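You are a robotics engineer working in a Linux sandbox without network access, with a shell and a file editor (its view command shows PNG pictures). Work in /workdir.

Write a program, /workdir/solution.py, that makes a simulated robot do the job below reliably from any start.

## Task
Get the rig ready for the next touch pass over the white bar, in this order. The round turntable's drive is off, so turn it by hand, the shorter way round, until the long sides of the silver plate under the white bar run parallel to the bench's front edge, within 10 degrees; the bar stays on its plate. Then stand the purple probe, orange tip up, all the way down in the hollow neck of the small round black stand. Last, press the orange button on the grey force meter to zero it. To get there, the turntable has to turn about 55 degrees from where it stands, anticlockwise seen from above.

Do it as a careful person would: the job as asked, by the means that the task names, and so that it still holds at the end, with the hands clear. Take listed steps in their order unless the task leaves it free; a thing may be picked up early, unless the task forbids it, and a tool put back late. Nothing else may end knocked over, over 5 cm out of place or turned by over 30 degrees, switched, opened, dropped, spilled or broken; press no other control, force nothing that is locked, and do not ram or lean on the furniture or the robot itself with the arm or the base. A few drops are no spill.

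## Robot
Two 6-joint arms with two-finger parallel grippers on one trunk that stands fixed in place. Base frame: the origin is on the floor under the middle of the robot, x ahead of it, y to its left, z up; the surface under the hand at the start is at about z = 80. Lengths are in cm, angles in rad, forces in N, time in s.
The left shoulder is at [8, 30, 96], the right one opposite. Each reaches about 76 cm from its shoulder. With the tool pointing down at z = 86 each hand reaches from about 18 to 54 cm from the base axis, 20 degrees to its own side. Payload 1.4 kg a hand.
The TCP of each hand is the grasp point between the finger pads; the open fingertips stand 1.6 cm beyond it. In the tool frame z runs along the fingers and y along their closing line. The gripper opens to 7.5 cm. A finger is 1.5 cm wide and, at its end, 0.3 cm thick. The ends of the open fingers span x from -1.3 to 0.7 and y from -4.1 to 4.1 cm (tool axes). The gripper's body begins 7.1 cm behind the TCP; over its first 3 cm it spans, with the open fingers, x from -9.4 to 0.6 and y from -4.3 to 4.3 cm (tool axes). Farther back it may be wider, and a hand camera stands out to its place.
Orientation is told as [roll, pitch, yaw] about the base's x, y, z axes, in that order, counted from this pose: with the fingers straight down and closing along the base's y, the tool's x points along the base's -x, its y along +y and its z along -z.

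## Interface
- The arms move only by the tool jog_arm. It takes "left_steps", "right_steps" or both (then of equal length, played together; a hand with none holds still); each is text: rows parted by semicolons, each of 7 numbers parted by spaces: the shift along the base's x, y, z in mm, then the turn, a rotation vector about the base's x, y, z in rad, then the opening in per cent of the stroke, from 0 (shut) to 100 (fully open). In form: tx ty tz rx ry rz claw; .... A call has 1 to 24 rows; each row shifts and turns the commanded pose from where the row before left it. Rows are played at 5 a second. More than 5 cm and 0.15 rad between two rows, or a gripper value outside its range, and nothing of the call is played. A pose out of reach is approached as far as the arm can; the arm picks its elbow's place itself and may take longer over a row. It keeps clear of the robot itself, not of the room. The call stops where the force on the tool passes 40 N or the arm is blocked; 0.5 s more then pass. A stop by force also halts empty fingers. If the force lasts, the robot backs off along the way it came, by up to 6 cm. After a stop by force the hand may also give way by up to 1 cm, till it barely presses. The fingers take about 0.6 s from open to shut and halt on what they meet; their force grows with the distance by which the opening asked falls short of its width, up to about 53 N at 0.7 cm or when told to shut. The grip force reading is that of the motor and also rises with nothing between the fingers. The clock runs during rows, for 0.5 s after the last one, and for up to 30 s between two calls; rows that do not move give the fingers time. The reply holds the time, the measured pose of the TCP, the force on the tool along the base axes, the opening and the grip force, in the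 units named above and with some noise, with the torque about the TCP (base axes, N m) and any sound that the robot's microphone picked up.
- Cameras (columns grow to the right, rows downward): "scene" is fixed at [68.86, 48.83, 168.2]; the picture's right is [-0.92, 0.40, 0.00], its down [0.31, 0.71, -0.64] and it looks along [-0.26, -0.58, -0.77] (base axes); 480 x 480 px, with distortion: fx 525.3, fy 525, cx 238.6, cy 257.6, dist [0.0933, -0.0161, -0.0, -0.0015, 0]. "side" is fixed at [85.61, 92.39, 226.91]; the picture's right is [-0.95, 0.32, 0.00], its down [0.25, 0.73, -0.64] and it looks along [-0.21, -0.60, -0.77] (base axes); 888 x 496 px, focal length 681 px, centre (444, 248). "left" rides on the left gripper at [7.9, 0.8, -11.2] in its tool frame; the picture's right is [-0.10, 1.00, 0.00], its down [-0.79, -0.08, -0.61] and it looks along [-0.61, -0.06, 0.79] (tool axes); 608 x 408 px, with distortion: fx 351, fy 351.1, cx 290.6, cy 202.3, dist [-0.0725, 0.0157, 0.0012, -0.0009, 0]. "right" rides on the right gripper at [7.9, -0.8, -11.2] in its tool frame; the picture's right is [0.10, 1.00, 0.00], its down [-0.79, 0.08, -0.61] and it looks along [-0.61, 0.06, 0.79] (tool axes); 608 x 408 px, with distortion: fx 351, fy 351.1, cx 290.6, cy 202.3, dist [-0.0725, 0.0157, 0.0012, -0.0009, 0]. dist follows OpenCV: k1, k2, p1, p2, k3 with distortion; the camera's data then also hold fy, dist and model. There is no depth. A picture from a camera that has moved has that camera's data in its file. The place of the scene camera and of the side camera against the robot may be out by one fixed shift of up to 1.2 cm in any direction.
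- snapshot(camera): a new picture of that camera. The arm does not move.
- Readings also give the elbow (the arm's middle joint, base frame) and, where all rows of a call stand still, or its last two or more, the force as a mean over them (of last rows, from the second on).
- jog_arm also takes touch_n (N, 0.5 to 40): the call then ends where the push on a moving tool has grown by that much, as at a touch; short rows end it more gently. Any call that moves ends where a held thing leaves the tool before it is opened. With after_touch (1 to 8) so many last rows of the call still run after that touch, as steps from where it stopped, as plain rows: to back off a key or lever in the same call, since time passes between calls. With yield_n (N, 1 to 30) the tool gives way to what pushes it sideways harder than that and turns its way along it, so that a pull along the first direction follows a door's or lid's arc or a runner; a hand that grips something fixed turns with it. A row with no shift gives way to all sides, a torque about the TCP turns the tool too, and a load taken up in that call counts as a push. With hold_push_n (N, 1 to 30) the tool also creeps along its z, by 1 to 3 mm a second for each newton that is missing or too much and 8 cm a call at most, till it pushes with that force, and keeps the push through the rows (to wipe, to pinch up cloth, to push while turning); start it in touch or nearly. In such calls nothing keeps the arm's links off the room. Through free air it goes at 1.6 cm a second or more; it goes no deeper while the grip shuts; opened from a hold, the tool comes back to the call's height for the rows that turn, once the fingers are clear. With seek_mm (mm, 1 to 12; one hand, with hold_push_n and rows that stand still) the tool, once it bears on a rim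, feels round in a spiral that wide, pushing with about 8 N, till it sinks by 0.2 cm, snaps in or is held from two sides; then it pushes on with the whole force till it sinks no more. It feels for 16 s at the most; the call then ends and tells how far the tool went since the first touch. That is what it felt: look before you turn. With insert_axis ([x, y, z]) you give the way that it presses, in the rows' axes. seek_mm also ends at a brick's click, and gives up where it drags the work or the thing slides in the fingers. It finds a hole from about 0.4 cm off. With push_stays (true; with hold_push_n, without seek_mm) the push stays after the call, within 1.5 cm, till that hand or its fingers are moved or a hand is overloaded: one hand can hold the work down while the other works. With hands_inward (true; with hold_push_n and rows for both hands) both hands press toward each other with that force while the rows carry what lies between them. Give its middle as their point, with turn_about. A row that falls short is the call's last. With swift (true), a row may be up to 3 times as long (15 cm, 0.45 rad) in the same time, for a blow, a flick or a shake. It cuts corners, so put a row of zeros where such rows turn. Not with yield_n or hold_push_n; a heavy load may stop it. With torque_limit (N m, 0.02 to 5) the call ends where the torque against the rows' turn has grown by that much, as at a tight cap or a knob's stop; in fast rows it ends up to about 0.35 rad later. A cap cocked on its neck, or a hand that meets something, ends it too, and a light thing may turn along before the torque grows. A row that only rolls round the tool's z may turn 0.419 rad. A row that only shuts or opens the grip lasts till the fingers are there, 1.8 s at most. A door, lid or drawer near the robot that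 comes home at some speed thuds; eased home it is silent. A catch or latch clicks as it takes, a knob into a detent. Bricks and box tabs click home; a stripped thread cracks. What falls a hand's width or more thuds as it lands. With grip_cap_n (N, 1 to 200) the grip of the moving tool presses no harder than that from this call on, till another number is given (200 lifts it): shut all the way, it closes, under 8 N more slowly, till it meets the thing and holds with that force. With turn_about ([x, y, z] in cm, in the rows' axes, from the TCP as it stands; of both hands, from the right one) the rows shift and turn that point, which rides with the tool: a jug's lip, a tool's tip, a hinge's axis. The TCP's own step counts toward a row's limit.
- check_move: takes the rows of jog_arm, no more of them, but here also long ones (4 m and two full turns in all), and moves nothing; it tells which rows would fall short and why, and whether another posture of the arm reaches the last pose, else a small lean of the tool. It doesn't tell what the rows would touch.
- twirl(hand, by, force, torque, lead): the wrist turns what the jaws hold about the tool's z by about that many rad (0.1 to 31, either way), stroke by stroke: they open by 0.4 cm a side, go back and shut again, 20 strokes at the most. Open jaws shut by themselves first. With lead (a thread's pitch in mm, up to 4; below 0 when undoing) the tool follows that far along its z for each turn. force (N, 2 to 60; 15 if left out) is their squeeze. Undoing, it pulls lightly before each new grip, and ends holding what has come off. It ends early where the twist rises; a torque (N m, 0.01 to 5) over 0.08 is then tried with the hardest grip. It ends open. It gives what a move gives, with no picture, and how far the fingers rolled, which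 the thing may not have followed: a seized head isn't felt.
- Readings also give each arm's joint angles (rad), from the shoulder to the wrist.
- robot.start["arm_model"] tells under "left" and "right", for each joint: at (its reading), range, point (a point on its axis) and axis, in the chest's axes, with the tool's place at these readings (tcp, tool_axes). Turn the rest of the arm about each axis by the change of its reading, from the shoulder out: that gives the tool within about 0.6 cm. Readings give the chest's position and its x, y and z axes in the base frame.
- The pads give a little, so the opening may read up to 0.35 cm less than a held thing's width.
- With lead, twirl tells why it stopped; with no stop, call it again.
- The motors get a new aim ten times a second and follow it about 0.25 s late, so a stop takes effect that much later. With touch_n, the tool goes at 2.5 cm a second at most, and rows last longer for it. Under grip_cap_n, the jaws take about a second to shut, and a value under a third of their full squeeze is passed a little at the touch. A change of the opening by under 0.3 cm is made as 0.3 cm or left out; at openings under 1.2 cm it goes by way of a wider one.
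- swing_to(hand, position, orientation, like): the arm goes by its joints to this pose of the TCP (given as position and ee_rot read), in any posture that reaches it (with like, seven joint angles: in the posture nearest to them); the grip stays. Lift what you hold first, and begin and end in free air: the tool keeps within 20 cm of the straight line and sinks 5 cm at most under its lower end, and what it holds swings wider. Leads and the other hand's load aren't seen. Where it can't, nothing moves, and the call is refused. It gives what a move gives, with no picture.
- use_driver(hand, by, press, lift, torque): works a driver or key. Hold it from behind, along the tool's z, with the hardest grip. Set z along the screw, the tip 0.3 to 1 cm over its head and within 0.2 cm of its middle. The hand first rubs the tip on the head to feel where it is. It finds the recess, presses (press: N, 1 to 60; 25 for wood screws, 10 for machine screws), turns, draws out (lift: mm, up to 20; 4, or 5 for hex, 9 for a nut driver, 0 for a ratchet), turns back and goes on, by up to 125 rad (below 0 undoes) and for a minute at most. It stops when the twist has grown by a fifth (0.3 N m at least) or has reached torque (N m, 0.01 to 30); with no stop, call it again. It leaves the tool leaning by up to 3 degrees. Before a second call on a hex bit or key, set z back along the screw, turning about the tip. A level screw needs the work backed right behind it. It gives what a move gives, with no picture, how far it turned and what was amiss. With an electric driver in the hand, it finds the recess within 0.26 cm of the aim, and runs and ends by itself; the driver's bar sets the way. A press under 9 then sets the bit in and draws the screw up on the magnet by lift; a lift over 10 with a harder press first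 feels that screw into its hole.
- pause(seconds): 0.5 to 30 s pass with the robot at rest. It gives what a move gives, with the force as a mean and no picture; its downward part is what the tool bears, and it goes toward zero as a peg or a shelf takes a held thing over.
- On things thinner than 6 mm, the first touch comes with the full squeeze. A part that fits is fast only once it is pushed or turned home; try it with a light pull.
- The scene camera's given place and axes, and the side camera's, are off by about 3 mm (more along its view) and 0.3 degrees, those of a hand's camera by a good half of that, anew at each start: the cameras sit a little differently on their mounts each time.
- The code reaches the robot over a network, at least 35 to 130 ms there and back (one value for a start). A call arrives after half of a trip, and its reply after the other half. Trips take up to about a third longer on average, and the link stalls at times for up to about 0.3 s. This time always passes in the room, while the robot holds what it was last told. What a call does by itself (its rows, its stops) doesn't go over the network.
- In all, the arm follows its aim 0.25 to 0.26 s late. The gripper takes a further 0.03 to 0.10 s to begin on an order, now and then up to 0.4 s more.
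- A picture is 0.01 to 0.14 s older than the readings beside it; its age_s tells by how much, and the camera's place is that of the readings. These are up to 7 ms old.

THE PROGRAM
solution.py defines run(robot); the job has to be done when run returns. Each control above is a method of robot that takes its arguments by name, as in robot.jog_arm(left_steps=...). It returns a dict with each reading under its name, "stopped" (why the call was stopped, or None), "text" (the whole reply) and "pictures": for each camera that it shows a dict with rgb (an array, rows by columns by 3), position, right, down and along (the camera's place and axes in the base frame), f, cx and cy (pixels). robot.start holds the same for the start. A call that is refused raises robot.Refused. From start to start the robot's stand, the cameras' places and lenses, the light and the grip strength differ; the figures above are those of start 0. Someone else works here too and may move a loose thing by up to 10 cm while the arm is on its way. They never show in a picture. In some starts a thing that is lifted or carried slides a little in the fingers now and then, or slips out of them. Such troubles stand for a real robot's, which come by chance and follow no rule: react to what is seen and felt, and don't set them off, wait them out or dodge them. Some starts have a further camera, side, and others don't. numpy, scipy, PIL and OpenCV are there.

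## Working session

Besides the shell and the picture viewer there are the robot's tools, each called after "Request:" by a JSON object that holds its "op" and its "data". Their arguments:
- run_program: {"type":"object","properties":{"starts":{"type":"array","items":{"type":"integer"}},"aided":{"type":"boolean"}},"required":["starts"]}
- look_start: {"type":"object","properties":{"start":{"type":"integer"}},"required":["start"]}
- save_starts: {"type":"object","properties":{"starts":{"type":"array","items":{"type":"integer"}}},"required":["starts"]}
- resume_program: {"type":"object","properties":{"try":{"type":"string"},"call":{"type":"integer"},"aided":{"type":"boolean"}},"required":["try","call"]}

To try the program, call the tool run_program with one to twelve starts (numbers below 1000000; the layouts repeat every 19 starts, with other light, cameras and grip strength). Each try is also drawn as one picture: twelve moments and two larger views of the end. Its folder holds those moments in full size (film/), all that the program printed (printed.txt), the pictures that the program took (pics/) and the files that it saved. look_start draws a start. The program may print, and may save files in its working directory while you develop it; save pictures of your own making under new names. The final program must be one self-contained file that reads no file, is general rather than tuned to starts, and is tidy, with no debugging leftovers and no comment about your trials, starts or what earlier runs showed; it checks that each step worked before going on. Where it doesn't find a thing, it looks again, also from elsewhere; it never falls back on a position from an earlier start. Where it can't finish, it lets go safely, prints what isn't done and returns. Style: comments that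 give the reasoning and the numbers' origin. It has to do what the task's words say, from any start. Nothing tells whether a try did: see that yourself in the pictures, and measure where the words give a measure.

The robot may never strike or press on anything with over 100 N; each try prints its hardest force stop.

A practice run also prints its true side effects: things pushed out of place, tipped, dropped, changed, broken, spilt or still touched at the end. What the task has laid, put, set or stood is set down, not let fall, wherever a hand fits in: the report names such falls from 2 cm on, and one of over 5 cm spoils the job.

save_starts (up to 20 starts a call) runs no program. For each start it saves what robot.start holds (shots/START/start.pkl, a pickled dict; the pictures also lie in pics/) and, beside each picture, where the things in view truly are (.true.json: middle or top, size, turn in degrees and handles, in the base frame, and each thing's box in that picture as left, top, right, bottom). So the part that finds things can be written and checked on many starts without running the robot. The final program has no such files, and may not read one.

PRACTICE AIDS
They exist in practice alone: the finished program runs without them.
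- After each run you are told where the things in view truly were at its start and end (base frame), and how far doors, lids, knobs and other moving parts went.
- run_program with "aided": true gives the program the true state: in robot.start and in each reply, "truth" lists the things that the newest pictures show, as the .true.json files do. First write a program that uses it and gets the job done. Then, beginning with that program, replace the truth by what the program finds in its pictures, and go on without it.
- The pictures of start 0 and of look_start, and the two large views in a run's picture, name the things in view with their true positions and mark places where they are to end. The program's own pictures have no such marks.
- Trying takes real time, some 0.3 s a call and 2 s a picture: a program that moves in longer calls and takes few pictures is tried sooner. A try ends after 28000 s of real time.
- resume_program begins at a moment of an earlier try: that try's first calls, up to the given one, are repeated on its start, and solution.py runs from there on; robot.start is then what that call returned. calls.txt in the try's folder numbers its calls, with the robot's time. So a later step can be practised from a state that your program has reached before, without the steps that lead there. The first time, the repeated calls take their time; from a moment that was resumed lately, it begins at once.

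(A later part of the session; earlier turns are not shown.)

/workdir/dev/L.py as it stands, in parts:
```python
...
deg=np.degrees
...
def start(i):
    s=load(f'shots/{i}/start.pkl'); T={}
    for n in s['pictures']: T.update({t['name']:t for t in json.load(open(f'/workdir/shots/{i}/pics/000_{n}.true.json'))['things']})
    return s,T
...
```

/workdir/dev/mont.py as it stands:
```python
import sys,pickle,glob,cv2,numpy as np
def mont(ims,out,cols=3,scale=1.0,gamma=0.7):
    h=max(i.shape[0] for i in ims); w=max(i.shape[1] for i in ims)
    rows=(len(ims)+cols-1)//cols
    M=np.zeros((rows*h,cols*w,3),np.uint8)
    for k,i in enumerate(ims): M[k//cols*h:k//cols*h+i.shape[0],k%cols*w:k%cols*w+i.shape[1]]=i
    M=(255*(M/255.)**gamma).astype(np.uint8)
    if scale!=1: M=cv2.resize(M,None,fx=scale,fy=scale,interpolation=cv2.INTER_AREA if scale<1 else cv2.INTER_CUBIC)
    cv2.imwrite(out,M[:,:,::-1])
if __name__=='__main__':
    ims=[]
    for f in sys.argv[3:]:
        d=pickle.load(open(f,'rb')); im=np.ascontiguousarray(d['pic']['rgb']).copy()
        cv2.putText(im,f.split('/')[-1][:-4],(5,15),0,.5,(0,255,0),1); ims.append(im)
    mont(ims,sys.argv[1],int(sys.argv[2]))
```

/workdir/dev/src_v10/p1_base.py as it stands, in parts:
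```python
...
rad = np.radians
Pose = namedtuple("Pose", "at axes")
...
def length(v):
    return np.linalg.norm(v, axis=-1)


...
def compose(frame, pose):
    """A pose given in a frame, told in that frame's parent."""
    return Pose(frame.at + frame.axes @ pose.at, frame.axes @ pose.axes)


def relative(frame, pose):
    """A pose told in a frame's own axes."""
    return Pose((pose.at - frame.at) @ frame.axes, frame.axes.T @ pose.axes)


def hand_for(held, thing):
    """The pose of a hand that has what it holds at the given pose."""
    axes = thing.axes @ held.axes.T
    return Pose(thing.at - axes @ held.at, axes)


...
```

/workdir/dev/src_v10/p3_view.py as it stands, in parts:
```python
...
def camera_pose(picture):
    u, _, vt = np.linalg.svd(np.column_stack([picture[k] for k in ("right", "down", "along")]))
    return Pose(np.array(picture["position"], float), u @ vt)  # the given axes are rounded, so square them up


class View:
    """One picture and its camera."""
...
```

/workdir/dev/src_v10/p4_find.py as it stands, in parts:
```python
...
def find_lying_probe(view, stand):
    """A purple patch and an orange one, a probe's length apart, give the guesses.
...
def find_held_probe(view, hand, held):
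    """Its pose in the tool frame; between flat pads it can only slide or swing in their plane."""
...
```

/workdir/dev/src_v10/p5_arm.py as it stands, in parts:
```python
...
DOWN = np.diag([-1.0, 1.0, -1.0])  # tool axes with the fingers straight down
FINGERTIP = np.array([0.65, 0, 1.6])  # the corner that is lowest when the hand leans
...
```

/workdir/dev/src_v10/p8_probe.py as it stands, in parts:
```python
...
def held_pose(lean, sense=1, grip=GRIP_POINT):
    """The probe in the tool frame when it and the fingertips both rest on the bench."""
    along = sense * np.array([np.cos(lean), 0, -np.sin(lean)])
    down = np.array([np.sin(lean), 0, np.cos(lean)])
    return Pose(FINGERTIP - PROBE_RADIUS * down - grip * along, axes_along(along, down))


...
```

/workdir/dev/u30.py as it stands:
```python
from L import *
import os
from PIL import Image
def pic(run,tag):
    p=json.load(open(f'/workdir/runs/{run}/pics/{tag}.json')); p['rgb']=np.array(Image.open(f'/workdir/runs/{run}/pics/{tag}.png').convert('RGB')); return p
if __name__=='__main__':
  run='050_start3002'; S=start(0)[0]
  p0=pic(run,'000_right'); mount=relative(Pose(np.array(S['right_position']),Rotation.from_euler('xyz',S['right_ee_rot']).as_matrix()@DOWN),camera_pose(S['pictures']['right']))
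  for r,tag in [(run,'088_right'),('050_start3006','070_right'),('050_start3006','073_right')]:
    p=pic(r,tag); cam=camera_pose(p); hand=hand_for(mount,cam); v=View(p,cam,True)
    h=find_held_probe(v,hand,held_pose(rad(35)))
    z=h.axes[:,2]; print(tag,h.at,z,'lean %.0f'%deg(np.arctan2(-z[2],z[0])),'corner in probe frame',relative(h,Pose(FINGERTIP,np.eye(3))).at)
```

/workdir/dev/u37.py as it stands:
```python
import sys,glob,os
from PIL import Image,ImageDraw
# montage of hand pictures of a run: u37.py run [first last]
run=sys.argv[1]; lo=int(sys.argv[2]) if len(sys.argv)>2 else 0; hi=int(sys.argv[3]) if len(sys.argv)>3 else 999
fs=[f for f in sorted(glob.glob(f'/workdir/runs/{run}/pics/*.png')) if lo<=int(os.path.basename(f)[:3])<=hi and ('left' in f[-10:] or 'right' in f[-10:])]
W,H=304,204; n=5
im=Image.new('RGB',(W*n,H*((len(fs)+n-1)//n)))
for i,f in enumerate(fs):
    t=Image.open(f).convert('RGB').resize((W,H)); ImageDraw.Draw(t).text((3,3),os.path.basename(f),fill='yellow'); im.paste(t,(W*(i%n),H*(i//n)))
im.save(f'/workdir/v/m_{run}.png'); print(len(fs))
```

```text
truly, at the end (base frame, cm): turntable middle [75.4, 5.0, 90.9], turned to 90.8 degrees (shut 0.0, open 90.0); touch probe middle [44.9, -4.8, 87.2], turned -170.0 degrees; probe stand well top [45.0, -4.9, 80.8], turned -90.0 degrees; tare button middle [62.5, -26.3, 85.2], slid to -0.0 (shut 0.0, open 0.4); home button middle [59.2, 44.7, 85.6], slid to -0.0 (shut 0.0, open 0.4); sweep button middle [59.2, 40.7, 85.6], slid to -0.0 (shut 0.0, open 0.4); go button middle [59.2, 48.7, 85.6], slid to -0.0 (shut 0.0, open 0.4); minus jog button middle [59.2, 36.3, 85.6], slid to -0.0 (shut 0.0, open 0.4); 20 g test weight middle [59.0, -46.3, 81.9], turned -90.0 degrees; 50 g test weight middle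 [59.0, -49.1, 82.2], turned -90.0 degrees; plus jog button middle [59.2, 32.3, 85.6], slid to -0.0 (shut 0.0, open 0.4); unit dial middle [61.3, -35.3, 85.7], turned to -40.0 degrees (shut -40.0, open 40.0); 100 g test weight middle [59.0, -52.5, 82.6], turned -90.0 degrees; log button middle [58.7, -28.5, 85.2], slid to -0.0 (shut 0.0, open 0.4); weight block middle [59.0, -51.9, 80.8], turned -90.0 degrees; 200 g test weight middle [59.0, -56.5, 83.1], turned -90.0 degrees
truly, parts that move: turntable turns from 0 (shut) to 90 (open) degrees: 35 at the start, 31.9 to 90.8 on the way, 90.8 at the end; tare button slides from 0 (shut) to 4 (open) mm: -0 at the start, -0 to 4 on the way, -0 at the end; log button slides from 0 (shut) to 4 (open) mm: -0 at the start, -0 to -0 on the way, -0 at the end; plus jog button slides from 0 (shut) to 4 (open) mm: -0 at the start, -0 to -0 on the way, -0 at the end; minus jog button slides from 0 (shut) to 4 (open) mm: -0 at the start, -0 to -0 on the way, -0 at the end; unit dial turns from -40 (shut) to 40 (open) degrees: -40 at the start, -40 to -40 on the way, -40 at the end; sweep button slides from 0 (shut) to 4 (open) mm: -0 at the start, -0 to -0 on the way, -0 at the end; clear button slides from 0 (shut) to 4 (open) mm: -0 at the start, -0 to -0 on the way, -0 at the end
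Done: plate parallel to the front edge, probe in its stand, meter zeroed.

start 327890: the program ran to its end; ended at 144 s after 101 calls; force stops 0; side effects: none; picture: runs/058_start327890/film.png
truly, at the start (base frame, cm): turntable middle [75.2, 4.7, 90.9], turned to 35.0 degrees (shut 0.0, open 90.0); touch probe middle [38.6, 15.0, 80.8], turned -90.0 degrees; probe stand well top [45.0, -5.0, 80.8], turned -90.0 degrees; tare button middle [62.5, -26.3, 85.2], slid to -0.0 (shut 0.0, open 0.4); rubber tip middle [32.1, 15.0, 80.8], turned -90.0 degrees; log button middle [58.7, -28.5, 85.2], slid to -0.0 (shut 0.0, open 0.4); plus jog button middle [59.2, 32.3, 85.6], slid to -0.0 (shut 0.0, open 0.4); minus jog button middle [59.2, 36.3, 85.6], slid to -0.0 (shut 0.0, open 0.4); sweep button middle [59.2, 40.7, 85.6], slid to -0.0 (shut 0.0, open 0.4); unit dial middle [61.3, -35.3, 85.7], turned to -40.0 degrees (shut -40.0, open 40.0); clear button middle [62.5, -30.7, 85.2], slid to -0.0 (shut 0.0, open 0.4); meter switch middle [61.3, -21.7, 85.7], turned to 60.0 degrees (shut 0.0, open 60.0); home button middle [59.2, 44.7, 85.6], slid to -0.0 (shut 0.0, open 0.4); stop knob middle [64.3, 29.9, 87.9], slid to 0.0 (shut 0.0, open 0.8); 20 g test weight middle [59.0, -46.3, 81.9], turned -90.0 degrees; probe stand middle [45.0, -5.0, 82.7], turned -90.0 degrees
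truly, at the end (base frame, cm): turntable middle [75.4, 5.0, 90.9], turned to 93.8 degrees (shut 0.0, open 90.0); touch probe middle [44.9, -4.9, 87.2], turned 172.0 degrees; probe stand well top [45.0, -5.0, 80.8], turned -90.0 degrees; tare button middle [62.5, -26.3, 85.2], slid to -0.0 (shut 0.0, open 0.4); home button middle [59.2, 44.7, 85.6], slid to -0.0 (shut 0.0, open 0.4); sweep button middle [59.2, 40.7, 85.6], slid to -0.0 (shut 0.0, open 0.4); go button middle [59.2, 48.7, 85.6], slid to -0.0 (shut 0.0, open 0.4); minus jog button middle [59.2, 36.3, 85.6], slid to -0.0 (shut 0.0, open 0.4); 20 g test weight middle [59.0, -46.3, 81.9], turned -90.0 degrees; 50 g test weight middle [59.0, -49.1, 82.2], turned -90.0 degrees; plus jog button middle [59.2, 32.3, 85.6], slid to -0.0 (shut 0.0, open 0.4); unit dial middle [61.3, -35.3, 85.7], turned to -40.0 degrees (shut -40.0, open 40.0); 100 g test weight middle [59.0, -52.5, 82.6], turned -90.0 degrees; log button middle [58.7, -28.5, 85.2], slid to -0.0 (shut 0.0, open 0.4); weight block middle [59.0, -51.9, 80.8], turned -90.0 degrees; 200 g test weight middle [59.0, -56.5, 83.1], turned -90.0 degrees
truly, parts that move: turntable turns from 0 (shut) to 90 (open) degrees: 35 at the start, 31.9 to 93.8 on the way, 93.8 at the end; tare button slides from 0 (shut) to 4 (open) mm: -0 at the start, -0 to 4 on the way, -0 at the end; log button slides from 0 (shut) to 4 (open) mm: -0 at the start, -0 to -0 on the way, -0 at the end; plus jog button slides from 0 (shut) to 4 (open) mm: -0 at the start, -0 to -0 on the way, -0 at the end; minus jog button slides from 0 (shut) to 4 (open) mm: -0 at the start, -0 to -0 on the way, -0 at the end; sweep button slides from 0 (shut) to 4 (open) mm: -0 at the start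, -0 to -0 on the way, -0 at the end; unit dial turns from -40 (shut) to 40 (open) degrees: -40 at the start, -40 to -40 on the way, -40 at the end; clear button slides from 0 (shut) to 4 (open) mm: -0 at the start, -0 to -0 on the way, -0 at the end
Done: plate parallel to the front edge, probe in its stand, meter zeroed.

start 438901: the program ran to its end; ended at 161 s after 111 calls; force stops 0; side effects: none; picture: runs/058_start438901/film.png
truly, at the start (base frame, cm): turntable middle [75.2, 9.7, 90.9], turned to 35.0 degrees (shut 0.0, open 90.0); touch probe middle [38.6, 20.0, 80.8], turned -90.0 degrees; probe stand well top [45.0, 0.0, 80.8], turned -90.0 degrees; tare button middle [62.5, -21.3, 85.2], slid to -0.0 (shut 0.0, open 0.4); rubber tip middle [32.1, 20.0, 80.8], turned -90.0 degrees; log button middle [58.7, -23.5, 85.2], slid to -0.0 (shut 0.0, open 0.4); plus jog button middle [59.2, 37.3, 85.6], slid to -0.0 (shut 0.0, open 0.4); unit dial middle [61.3, -30.3, 85.7], turned to -40.0 degrees (shut -40.0, open 40.0); 20 g test weight middle [59.0, -41.3, 81.9], turned -90.0 degrees; clear button middle [62.5, -25.7, 85.2], slid to -0.0 (shut 0.0, open 0.4); 50 g test weight middle [59.0, -44.1, 82.2], turned -90.0 degrees; stop knob middle [64.3, 34.9, 87.9], slid to 0.0 (shut 0.0, open 0.8); meter switch middle [61.3, -16.7, 85.7], turned to 60.0 degrees (shut 0.0, open 60.0); weight block middle [59.0, -46.9, 80.8], turned -90.0 degrees; 100 g test weight middle [59.0, -47.5, 82.6], turned -90.0 degrees; home button middle [59.2, 49.7, 85.6], slid to -0.0 (shut 0.0, open 0.4)
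truly, at the end (base frame, cm): turntable middle [75.4, 10.0, 90.9], turned to 91.5 degrees (shut 0.0, open 90.0); touch probe middle [45.1, 0.2, 87.2], turned 119.0 degrees; probe stand well top [45.0, 0.1, 80.8], turned -90.0 degrees; tare button middle [62.5, -21.3, 85.2], slid to -0.0 (shut 0.0, open 0.4); plus jog button middle [59.2, 37.3, 85.6], slid to -0.0 (shut 0.0, open 0.4); 50 g test weight middle [59.0, -44.1, 82.2], turned -90.0 degrees; 20 g test weight middle [59.0, -41.3, 81.9], turned -90.0 degrees; 100 g test weight middle [59.0, -47.5, 82.6], turned -90.0 degrees; 200 g test weight middle [59.0, -51.5, 83.1], turned -90.0 degrees; weight block middle [59.0, -46.9, 80.8], turned -90.0 degrees; unit dial middle [61.3, -30.3, 85.7], turned to -40.0 degrees (shut -40.0, open 40.0); log button middle [58.7, -23.5, 85.2], slid to -0.0 (shut 0.0, open 0.4); stop knob middle [64.3, 34.9, 87.9], slid to 0.0 (shut 0.0, open 0.8); 500 g test weight middle [58.5, -60.0, 83.1], turned -90.0 degrees; clear button middle [62.5, -25.7, 85.2], slid to -0.0 (shut 0.0, open 0.4); angle dial middle [68.1, 40.7, 86.1], turned to 120.0 degrees (shut -120.0, open 120.0)
truly, parts that move: turntable turns from 0 (shut) to 90 (open) degrees: 35 at the start, 31.5 to 91.5 on the way, 91.5 at the end; tare button slides from 0 (shut) to 4 (open) mm: -0 at the start, -0 to 4 on the way, -0 at the end; log button slides from 0 (shut) to 4 (open) mm: -0 at the start, -0 to -0 on the way, -0 at the end; plus jog button slides from 0 (shut) to 4 (open) mm: -0 at the start, -0 to -0 on the way, -0 at the end; unit dial turns from -40 (shut) to 40 (open) degrees: -40 at the start, -40 to -40 on the way, -40 at the end; clear button slides from 0 (shut) to 4 (open) mm: -0 at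 the start, -0 to -0 on the way, -0 at the end; stop knob slides from 0 (shut) to 8 (open) mm: 0 at the start, 0 to 0 on the way, 0 at the end; meter switch turns from 0 (shut) to 60 (open) degrees: 60 at the start, 60 to 60 on the way, 60 at the end
Done: plate parallel to the front edge, probe in its stand, meter zeroed.

start 549012: the program ran to its end; ended at 268 s after 196 calls; force stops 0; side effects: none; picture: runs/058_start549012/film.png
truly, at the start (base frame, cm): turntable middle [75.2, 4.7, 90.9], turned to 35.0 degrees (shut 0.0, open 90.0); touch probe middle [38.6, 15.0, 80.8], turned -90.0 degrees; probe stand well top [45.0, -5.0, 80.8], turned -90.0 degrees; tare button middle [62.5, -26.3, 85.2], slid to -0.0 (shut 0.0, open 0.4); rubber tip middle [32.1, 15.0, 80.8], turned -90.0 degrees; log button middle [58.7, -28.5, 85.2], slid to -0.0 (shut 0.0, open 0.4); plus jog button middle [59.2, 32.3, 85.6], slid to -0.0 (shut 0.0, open 0.4); minus jog button middle [59.2, 36.3, 85.6], slid to -0.0 (shut 0.0, open 0.4); unit dial middle [61.3, -35.3, 85.7], turned to -40.0 degrees (shut -40.0, open 40.0); sweep button middle [59.2, 40.7, 85.6], slid to -0.0 (shut 0.0, open 0.4); clear button middle [62.5, -30.7, 85.2], slid to -0.0 (shut 0.0, open 0.4); meter switch middle [61.3, -21.7, 85.7], turned to 60.0 degrees (shut 0.0, open 60.0); home button middle [59.2, 44.7, 85.6], slid to -0.0 (shut 0.0, open 0.4); stop knob middle [64.3, 29.9, 87.9], slid to 0.0 (shut 0.0, open 0.8); 20 g test weight middle [59.0, -46.3, 81.9], turned -90.0 degrees; probe stand middle [45.0, -5.0, 82.7], turned -90.0 degrees
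truly, at the end (base frame, cm): turntable middle [75.4, 5.0, 90.9], turned to 93.1 degrees (shut 0.0, open 90.0); touch probe middle [45.5, -4.4, 87.2], turned 177.0 degrees; probe stand well top [45.4, -4.4, 80.8], turned -88.0 degrees; tare button middle [62.5, -26.3, 85.2], slid to -0.0 (shut 0.0, open 0.4); home button middle [59.2, 44.7, 85.6], slid to -0.0 (shut 0.0, open 0.4); sweep button middle [59.2, 40.7, 85.6], slid to -0.0 (shut 0.0, open 0.4); go button middle [59.2, 48.7, 85.6], slid to -0.0 (shut 0.0, open 0.4); minus jog button middle [59.2, 36.3, 85.6], slid to -0.0 (shut 0.0, open 0.4); 20 g test weight middle [59.0, -46.3, 81.9], turned -90.0 degrees; plus jog button middle [59.2, 32.3, 85.6], slid to -0.0 (shut 0.0, open 0.4); 50 g test weight middle [59.0, -49.1, 82.2], turned -90.0 degrees; unit dial middle [61.3, -35.3, 85.7], turned to -40.0 degrees (shut -40.0, open 40.0); 100 g test weight middle [59.0, -52.5, 82.6], turned -90.0 degrees; log button middle [58.7, -28.5, 85.2], slid to -0.0 (shut 0.0, open 0.4); weight block middle [59.0, -51.9, 80.8], turned -90.0 degrees; 200 g test weight middle [59.0, -56.5, 83.1], turned -90.0 degrees
truly, parts that move: turntable turns from 0 (shut) to 90 (open) degrees: 35 at the start, 32.1 to 93.2 on the way, 93.1 at the end; tare button slides from 0 (shut) to 4 (open) mm: -0 at the start, -0 to 4 on the way, -0 at the end; log button slides from 0 (shut) to 4 (open) mm: -0 at the start, -0 to -0 on the way, -0 at the end; plus jog button slides from 0 (shut) to 4 (open) mm: -0 at the start, -0 to -0 on the way, -0 at the end; minus jog button slides from 0 (shut) to 4 (open) mm: -0 at the start, -0 to -0 on the way, -0 at the end; unit dial turns from -40 (shut) to 40 (open) degrees: -40 at the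 start, -40 to -40 on the way, -40 at the end; sweep button slides from 0 (shut) to 4 (open) mm: -0 at the start, -0 to -0 on the way, -0 at the end; clear button slides from 0 (shut) to 4 (open) mm: -0 at the start, -0 to -0 on the way, -0 at the end
Done: plate parallel to the front edge, probe in its stand, meter zeroed.

start 660123: the program ran to its end; ended at 152 s after 109 calls; force stops 0; side effects: none; picture: runs/058_start660123/film.png
truly, at the start (base frame, cm): turntable middle [80.2, 4.7, 90.9], turned to 35.0 degrees (shut 0.0, open 90.0); touch probe middle [43.6, 15.0, 80.8], turned -90.0 degrees; probe stand well top [50.0, -5.0, 80.8], turned -90.0 degrees; tare button middle [67.5, -26.3, 85.2], slid to -0.0 (shut 0.0, open 0.4); rubber tip middle [37.1, 15.0, 80.8], turned -90.0 degrees; log button middle [63.7, -28.5, 85.2], slid to -0.0 (shut 0.0, open 0.4); plus jog button middle [64.2, 32.3, 85.6], slid to -0.0 (shut 0.0, open 0.4); minus jog button middle [64.2, 36.3, 85.6], slid to -0.0 (shut 0.0, open 0.4); sweep button middle [64.2, 40.7, 85.6], slid to -0.0 (shut 0.0, open 0.4); unit dial middle [66.3, -35.3, 85.7], turned to -40.0 degrees (shut -40.0, open 40.0); clear button middle [67.5, -30.7, 85.2], slid to -0.0 (shut 0.0, open 0.4); meter switch middle [66.3, -21.7, 85.7], turned to 60.0 degrees (shut 0.0, open 60.0); probe stand middle [50.0, -5.0, 82.7], turned -90.0 degrees; home button middle [64.2, 44.7, 85.6], slid to -0.0 (shut 0.0, open 0.4); stop knob middle [69.3, 29.9, 87.9], slid to 0.0 (shut 0.0, open 0.8); 20 g test weight middle [64.0, -46.3, 81.9], turned -90.0 degrees
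truly, at the end (base frame, cm): turntable middle [80.4, 5.0, 90.9], turned to 91.4 degrees (shut 0.0, open 90.0); touch probe middle [50.5, -4.8, 87.2], turned 104.0 degrees; probe stand well top [50.3, -4.8, 80.8], turned -91.0 degrees; tare button middle [67.5, -26.3, 85.2], slid to -0.0 (shut 0.0, open 0.4); home button middle [64.2, 44.7, 85.6], slid to -0.0 (shut 0.0, open 0.4); sweep button middle [64.2, 40.7, 85.6], slid to -0.0 (shut 0.0, open 0.4); go button middle [64.2, 48.7, 85.6], slid to -0.0 (shut 0.0, open 0.4); minus jog button middle [64.2, 36.3, 85.6], slid to -0.0 (shut 0.0, open 0.4); 20 g test weight middle [64.0, -46.3, 81.9], turned -90.0 degrees; 50 g test weight middle [64.0, -49.1, 82.2], turned -90.0 degrees; plus jog button middle [64.2, 32.3, 85.6], slid to -0.0 (shut 0.0, open 0.4); 100 g test weight middle [64.0, -52.5, 82.6], turned -90.0 degrees; unit dial middle [66.3, -35.3, 85.7], turned to -40.0 degrees (shut -40.0, open 40.0); log button middle [63.7, -28.5, 85.2], slid to -0.0 (shut 0.0, open 0.4); weight block middle [64.0, -51.9, 80.8], turned -90.0 degrees; 200 g test weight middle [64.0, -56.5, 83.1], turned -90.0 degrees
truly, parts that move: turntable turns from 0 (shut) to 90 (open) degrees: 35 at the start, 33 to 91.5 on the way, 91.4 at the end; tare button slides from 0 (shut) to 4 (open) mm: -0 at the start, -0 to 4 on the way, -0 at the end; log button slides from 0 (shut) to 4 (open) mm: -0 at the start, -0 to -0 on the way, -0 at the end; plus jog button slides from 0 (shut) to 4 (open) mm: -0 at the start, -0 to -0 on the way, -0 at the end; minus jog button slides from 0 (shut) to 4 (open) mm: -0 at the start, -0 to -0 on the way, -0 at the end; sweep button slides from 0 (shut) to 4 (open) mm: -0 at the start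, -0 to -0 on the way, -0 at the end; unit dial turns from -40 (shut) to 40 (open) degrees: -40 at the start, -40 to -40 on the way, -40 at the end; clear button slides from 0 (shut) to 4 (open) mm: -0 at the start, -0 to -0 on the way, -0 at the end
Done: plate parallel to the front edge, probe in its stand, meter zeroed.

start 771234: the program ran to its end; ended at 158 s after 109 calls; force stops 0; side effects: none; picture: runs/058_start771234/film.png
truly, at the start (base frame, cm): turntable middle [75.2, 9.7, 90.9], turned to 35.0 degrees (shut 0.0, open 90.0); touch probe middle [38.6, 20.0, 80.8], turned -90.0 degrees; probe stand well top [45.0, 0.0, 80.8], turned -90.0 degrees; tare button middle [62.5, -21.3, 85.2], slid to -0.0 (shut 0.0, open 0.4); rubber tip middle [32.1, 20.0, 80.8], turned -90.0 degrees; log button middle [58.7, -23.5, 85.2], slid to -0.0 (shut 0.0, open 0.4); plus jog button middle [59.2, 37.3, 85.6], slid to -0.0 (shut 0.0, open 0.4); unit dial middle [61.3, -30.3, 85.7], turned to -40.0 degrees (shut -40.0, open 40.0); minus jog button middle [59.2, 41.3, 85.6], slid to -0.0 (shut 0.0, open 0.4); 20 g test weight middle [59.0, -41.3, 81.9], turned -90.0 degrees; clear button middle [62.5, -25.7, 85.2], slid to -0.0 (shut 0.0, open 0.4); 50 g test weight middle [59.0, -44.1, 82.2], turned -90.0 degrees; stop knob middle [64.3, 34.9, 87.9], slid to 0.0 (shut 0.0, open 0.8); sweep button middle [59.2, 45.7, 85.6], slid to -0.0 (shut 0.0, open 0.4); meter switch middle [61.3, -16.7, 85.7], turned to 60.0 degrees (shut 0.0, open 60.0); weight block middle [59.0, -46.9, 80.8], turned -90.0 degrees
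truly, at the end (base frame, cm): turntable middle [75.4, 10.0, 90.9], turned to 92.4 degrees (shut 0.0, open 90.0); touch probe middle [45.2, 0.1, 87.2], turned 120.0 degrees; probe stand well top [45.0, 0.0, 80.8], turned -90.0 degrees; tare button middle [62.5, -21.3, 85.2], slid to -0.0 (shut 0.0, open 0.4); minus jog button middle [59.2, 41.3, 85.6], slid to -0.0 (shut 0.0, open 0.4); sweep button middle [59.2, 45.7, 85.6], slid to -0.0 (shut 0.0, open 0.4); plus jog button middle [59.2, 37.3, 85.6], slid to -0.0 (shut 0.0, open 0.4); home button middle [59.2, 49.7, 85.6], slid to -0.0 (shut 0.0, open 0.4); 50 g test weight middle [59.0, -44.1, 82.2], turned -90.0 degrees; 100 g test weight middle [59.0, -47.5, 82.6], turned -90.0 degrees; 20 g test weight middle [59.0, -41.3, 81.9], turned -90.0 degrees; go button middle [59.2, 53.7, 85.6], slid to -0.0 (shut 0.0, open 0.4); 200 g test weight middle [59.0, -51.5, 83.1], turned -90.0 degrees; weight block middle [59.0, -46.9, 80.8], turned -90.0 degrees; unit dial middle [61.3, -30.3, 85.7], turned to -40.0 degrees (shut -40.0, open 40.0); speed dial middle [63.9, 47.3, 86.1], turned to 40.0 degrees (shut -40.0, open 40.0)
truly, parts that move: turntable turns from 0 (shut) to 90 (open) degrees: 35 at the start, 31.2 to 92.4 on the way, 92.4 at the end; tare button slides from 0 (shut) to 4 (open) mm: -0 at the start, -0 to 4 on the way, -0 at the end; log button slides from 0 (shut) to 4 (open) mm: -0 at the start, -0 to -0 on the way, -0 at the end; plus jog button slides from 0 (shut) to 4 (open) mm: -0 at the start, -0 to -0 on the way, -0 at the end; unit dial turns from -40 (shut) to 40 (open) degrees: -40 at the start, -40 to -40 on the way, -40 at the end; minus jog button slides from 0 (shut) to 4 (open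) mm: -0 at the start, -0 to -0 on the way, -0 at the end; clear button slides from 0 (shut) to 4 (open) mm: -0 at the start, -0 to -0 on the way, -0 at the end; stop knob slides from 0 (shut) to 8 (open) mm: 0 at the start, 0 to 0 on the way, 0 at the end
Done: plate parallel to the front edge, probe in its stand, meter zeroed.
```

```bash
cd /workdir && python dev/u37.py 058_start549012 20; python - <<'E'
import glob,os
for d in sorted(glob.glob('/workdir/runs/058_start*')):
    fs=sorted(glob.glob(f'{d}/pics/*.png'))
    print(d[-11:],' '.join(os.path.basename(f)[:5] for f in fs if not os.path.basename(f).startswith('000')))
E
```

```text
19
start105678 004_r 008_l 027_s 029_s 031_s 033_s 040_s 049_r 051_r 065_r 068_r 073_r 094_r 106_r 107_s 114_r 116_r 133_s 134_r
start216789 004_l 020_s 022_s 024_s 026_s 033_s 040_r 042_r 058_r 060_r 064_r 083_r 094_r 095_s 101_r 104_r 123_s 124_r
start327890 004_l 022_s 024_s 026_s 033_s 040_r 042_r 055_r 058_r 062_r 079_r 091_r 092_s 098_r 101_r 119_s 120_r
start438901 004_l 021_s 023_s 025_s 027_s 031_s 035_l 038_l 056_l 060_l 065_l 085_l 098_l 099_s 107_r 110_r 129_s 130_r
_start50017 004_l 019_s 020_s 022_s 024_s 026_s 032_s 036_l 039_l 056_l 060_l 062_l 082_l 095_l 096_s 105_r 107_r 125_s 126_r
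start549012 004_l 023_s 025_s 027_s 029_s 036_s 037_s 040_s 046_r 048_r 063_r 066_r 071_r 092_r 096_r 117_s 120_r 124_r 137_r 139_s 140_s 147_r 149_r 162_r 167_r 169_r 197_r 198_s 203_r 207_r 223_s 224_r
_start61234 004_l 021_s 023_s 025_s 032_s 039_r 046_l 048_l 064_l 068_l 070_l 093_l 105_l 106_s 114_r 117_r 137_s 138_r
start660123 004_l 022_s 024_s 026_s 028_s 035_s 039_l 041_l 056_l 061_l 065_l 086_l 098_l 099_s 108_r 110_r 128_s 129_r
_start72345 004_l 024_s 026_s 028_s 030_s 032_s 039_s 048_r 050_r 064_r 067_r 087_r 098_r 099_s 106_r 109_r 128_s 129_r
start771234 004_l 021_s 023_s 025_s 027_s 033_s 037_l 041_l 057_l 061_l 064_l 084_l 097_l 098_s 107_r 110_r 129_s 130_r
_start83456 004_r 022_s 024_s 026_s 028_s 035_s 039_r 043_r 058_r 061_r 065_r 088_r 099_r 100_s 107_r 109_r 126_s 127_r
_start94567 004_r 008_l 025_s 027_s 029_s 031_s 038_s 047_r 050_r 063_r 066_r 070_r 090_r 102_r 103_s 110_r 112_r 129_s 130_r
```

View /workdir/v/m_058_start549012.png

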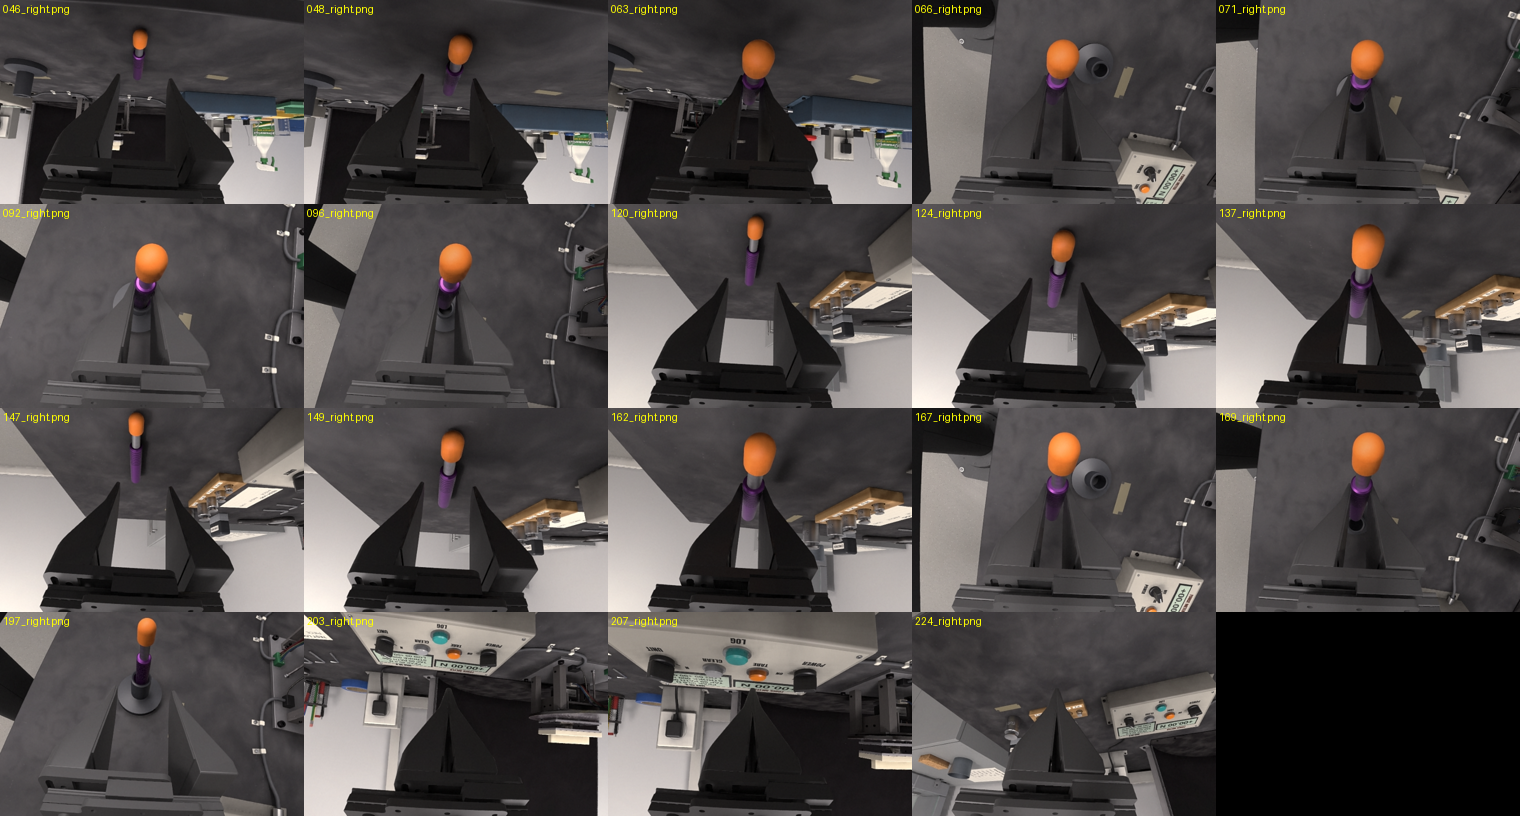

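```bash
cd /workdir/dev && cat L.py | head -30; cat > u38.py <<'E'
from u30 import *
import sys
run=sys.argv[1]; S=start(0)[0]
mount=relative(Pose(np.array(S['right_position']),Rotation.from_euler('xyz',S['right_ee_rot']).as_matrix()@DOWN),camera_pose(S['pictures']['right']))
held=held_pose(rad(35))
for tag in sys.argv[2:]:
    p=pic(run,tag+'_right'); cam=camera_pose(p); hand=hand_for(mount,cam); v=View(p,cam,True)
    h=find_held_probe(v,hand,held)
    if h is None: print(tag,None); continue
    z=h.axes[:,2]; print(tag,h.at.round(2),'lean %.0f'%deg(np.arctan2(-z[2],z[0])),'off usual %.2f'%length(h.at-held_pose(rad(35)).at),'moved %.2f'%length(h.at-held.at),'corner',relative(h,Pose(FINGERTIP,np.eye(3))).at.round(2),'butt',compose(hand,h).at.round(2))
    held=h
E
python u38.py 058_start549012 063 066 071 092 096; python u38.py 058_start549012 137;  python u38.py 058_start549012 162 167 169; sed -n 50,135p ../runs/058_start549012/calls.txt | tr '\n' ';'
```

```text
# loads the src parts plus dev helpers
import glob as _g, pickle, json, sys, time
for _f in sorted(_g.glob('/workdir/src/p*.py')): exec(compile(open(_f).read(),_f,'exec'),globals())
from mont import mont
import glob
np.set_printoptions(precision=2,suppress=True,linewidth=170)
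deg=np.degrees
def load(f): return pickle.load(open(sorted(glob.glob(f if f[0]=='/' else '/workdir/'+f))[0],'rb'))
def start(i):
    s=load(f'shots/{i}/start.pkl'); T={}
    for n in s['pictures']: T.update({t['name']:t for t in json.load(open(f'/workdir/shots/{i}/pics/000_{n}.true.json'))['things']})
    return s,T
def draw(v,shape,pose,size=300,pad=8,text='',dots=True):
    P,N,l,s=v.edges(shape,pose); uv=v.project(P); off,st=v.nearest_edges(P,N,l,s,2); seen=v.shows(P)
    u=uv[seen] if seen.any() else uv
    lo,hi=u.min(0)-pad,u.max(0)+pad; k=(hi-lo).max()/size; o=(lo+hi)/2-k*size/2
    im=cv2.warpAffine(np.clip(v.rgb,0,255).astype(np.uint8),np.array([[k,0,o[0]],[0,k,o[1]]]),(size,size),flags=cv2.WARP_INVERSE_MAP|cv2.INTER_CUBIC)
    if dots:
      for p,a,b,c in zip((uv-o)/k,off,st,seen):
        if np.abs(p).max()<5000: cv2.circle(im,tuple(np.round(p).astype(int)),1,(0,0,255) if not c else (0,255,0) if abs(a)<1 and b>4.8 else (255,0,0),-1)
    cv2.putText(im,text,(3,12),0,.42,(0,255,255),1); return im
def fit_dims(items,shape,names,rounds=8,widths=(3,2)):
    "items: [view,pose,slack]; names: (global name, index or None)"
    G=globals()
    def get(): return np.array([G[n] if i is None else G[n][i] for n,i in names],float)
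    def put(x):
        for (n,i),a in zip(names,x):
            if i is None: G[n]=a
            else: t=list(G[n]); t[i]=a; G[n]=tuple(t)
    for r in range(rounds):
063 [-5.18 -0.07  5.89] lean 44 off usual 0.98 moved 0.98 corner [ 0.9  -0.12  7.19] butt [44.74 13.85 85.43]
066 [-5.18 -0.14  5.92] lean 44 off usual 1.01 moved 0.08 corner [ 0.89 -0.14  7.2 ] butt [38.66 -9.45 90.28]
071 [-5.26 -0.21  5.87] lean 43 off usual 0.93 moved 0.12 corner [ 0.93 -0.15  7.23] butt [44.34 -3.36 88.18]
092 [-5.14 -0.19  5.94] lean 44 off usual 1.05 moved 0.15 corner [ 0.87 -0.14  7.18] butt [45.01 -4.62 82.43]
096 [-5.26 -0.2   5.84] lean 43 off usual 0.91 moved 0.16 corner [ 0.93 -0.15  7.21] butt [44.71 -4.9  89.45]
137 [-5.73 -0.12  4.82] lean 35 off usual 0.34 moved 0.34 corner [ 0.96 -0.13  7.08] butt [ 41.43 -49.28  85.23]
162 [-5.74 -0.1   5.04] lean 36 off usual 0.14 moved 0.14 corner [ 0.96 -0.12  7.2 ] butt [ 41.72 -48.01  85.02]
167 [-5.71 -0.1   5.06] lean 36 off usual 0.14 moved 0.04 corner [ 0.94 -0.11  7.18] butt [39.06 -9.74 90.15]
169 [-5.78 -0.17  4.98] lean 36 off usual 0.23 moved 0.13 corner [ 0.98 -0.14  7.2 ] butt [44.52 -2.76 88.44]
50 80.4 s jog_arm;51 81.9 s jog_arm;52 83.0 s jog_arm;53 83.1 s snapshot;54 91.6 s jog_arm;55 91.7 s snapshot;56 99.8 s jog_arm;57 100.6 s jog_arm;58 101.3 s jog_arm;59 101.4 s snapshot;60 102.8 s jog_arm;61 103.6 s jog_arm;62 104.4 s jog_arm;63 105.3 s jog_arm;64 106.1 s jog_arm;65 106.9 s jog_arm;66 107.7 s jog_arm;67 108.4 s jog_arm;68 109.2 s jog_arm;69 110.0 s jog_arm;70 110.8 s jog_arm;71 111.5 s jog_arm;72 112.3 s jog_arm;73 113.1 s jog_arm;74 115.2 s jog_arm;75 118.0 s jog_arm;76 118.8 s jog_arm;77 118.9 s snapshot;78 123.8 s jog_arm;79 125.6 s jog_arm;80 125.9 s snapshot;81 134.1 s jog_arm;82 138.3 s jog_arm;83 139.5 s jog_arm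;84 141.1 s jog_arm;85 141.8 s jog_arm;86 142.6 s jog_arm;87 143.4 s jog_arm;88 144.1 s jog_arm;89 144.9 s jog_arm;90 145.7 s jog_arm;91 146.5 s jog_arm;92 147.2 s jog_arm;93 148.0 s jog_arm;94 149.0 s jog_arm;95 150.5 s jog_arm;96 151.5 s jog_arm;97 153.3 s jog_arm;98 153.3 s snapshot;99 157.5 s jog_arm;100 158.8 s jog_arm;101 158.9 s snapshot;102 160.8 s jog_arm;103 161.6 s jog_arm;104 161.8 s snapshot;105 163.5 s jog_arm;106 164.2 s jog_arm;107 165.0 s jog_arm;108 165.8 s jog_arm;109 166.6 s jog_arm;110 167.3 s jog_arm;111 168.1 s jog_arm;112 169.8 s jog_arm;113 170.6 s jog_arm;114 172.0 s jog_arm;115 173.0 s jog_arm;116 173.0 s snapshot;117 174.3 s jog_arm;118 174.3 s snapshot;119 176.8 s snapshot;120 178.1 s jog_arm;121 179.3 s jog_arm;122 180.0 s jog_arm;123 182.0 s jog_arm;124 183.8 s jog_arm;125 183.8 s snapshot;126 186.0 s jog_arm;127 186.1 s snapshot;128 187.6 s jog_arm;129 188.3 s jog_arm;130 189.1 s jog_arm;131 189.9 s jog_arm;132 190.6 s jog_arm;133 191.4 s jog_arm;134 192.2 s jog_arm;135 193.7 s jog_arm;
```

```bash
cd /workdir/dev && cat > u39.py <<'E'
from u30 import *
import sys
run='058_start61234'
stand=Pose(np.array([45,-5,80.]),np.eye(3))
for tag in ['000_scene','032_scene','039_right','046_left','048_left']:
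    p=pic(run,tag); v=View(p,camera_pose(p),'scene' not in tag)
    h=find_lying_probe(v,stand)
    print(tag,None if h is None else (h.at,h.axes[:,2]))
ims=[Image.open(f'/workdir/runs/{run}/pics/{t}.png').convert('RGB') for t in ['000_scene','032_scene','039_right','046_left']]
im=Image.new('RGB',(1216,888))
for i,t in enumerate(ims): im.paste(t,(608*(i%2),480*(i//2)))
im.save('/workdir/v/a.png')
E
python u39.py
```

```text
000_scene None
032_scene (array([45.44, 13.4 , 80.91]), array([-1.  , -0.01,  0.  ]))
039_right (array([43.82, 17.37, 82.04]), array([-1.  , -0.02, -0.01]))
046_left (array([45.01, 14.71, 81.3 ]), array([-1.  , -0.02, -0.01]))
048_left (array([44.94, 14.86, 81.14]), array([-1.  , -0.02, -0.01]))
```

View /workdir/v/a.png

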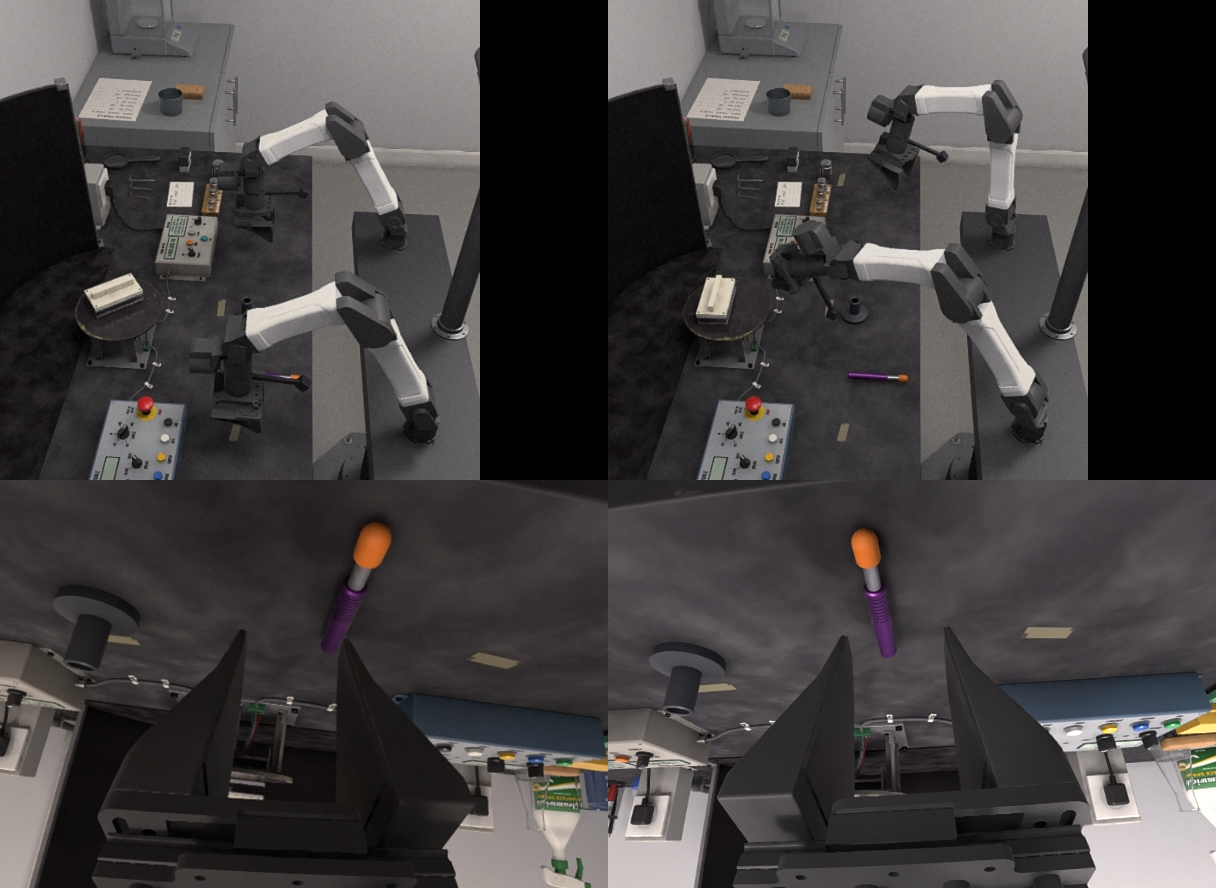

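```bash
cd /workdir && cmp solution.py dev/solution_v10.py && echo same
```

```text
same
```

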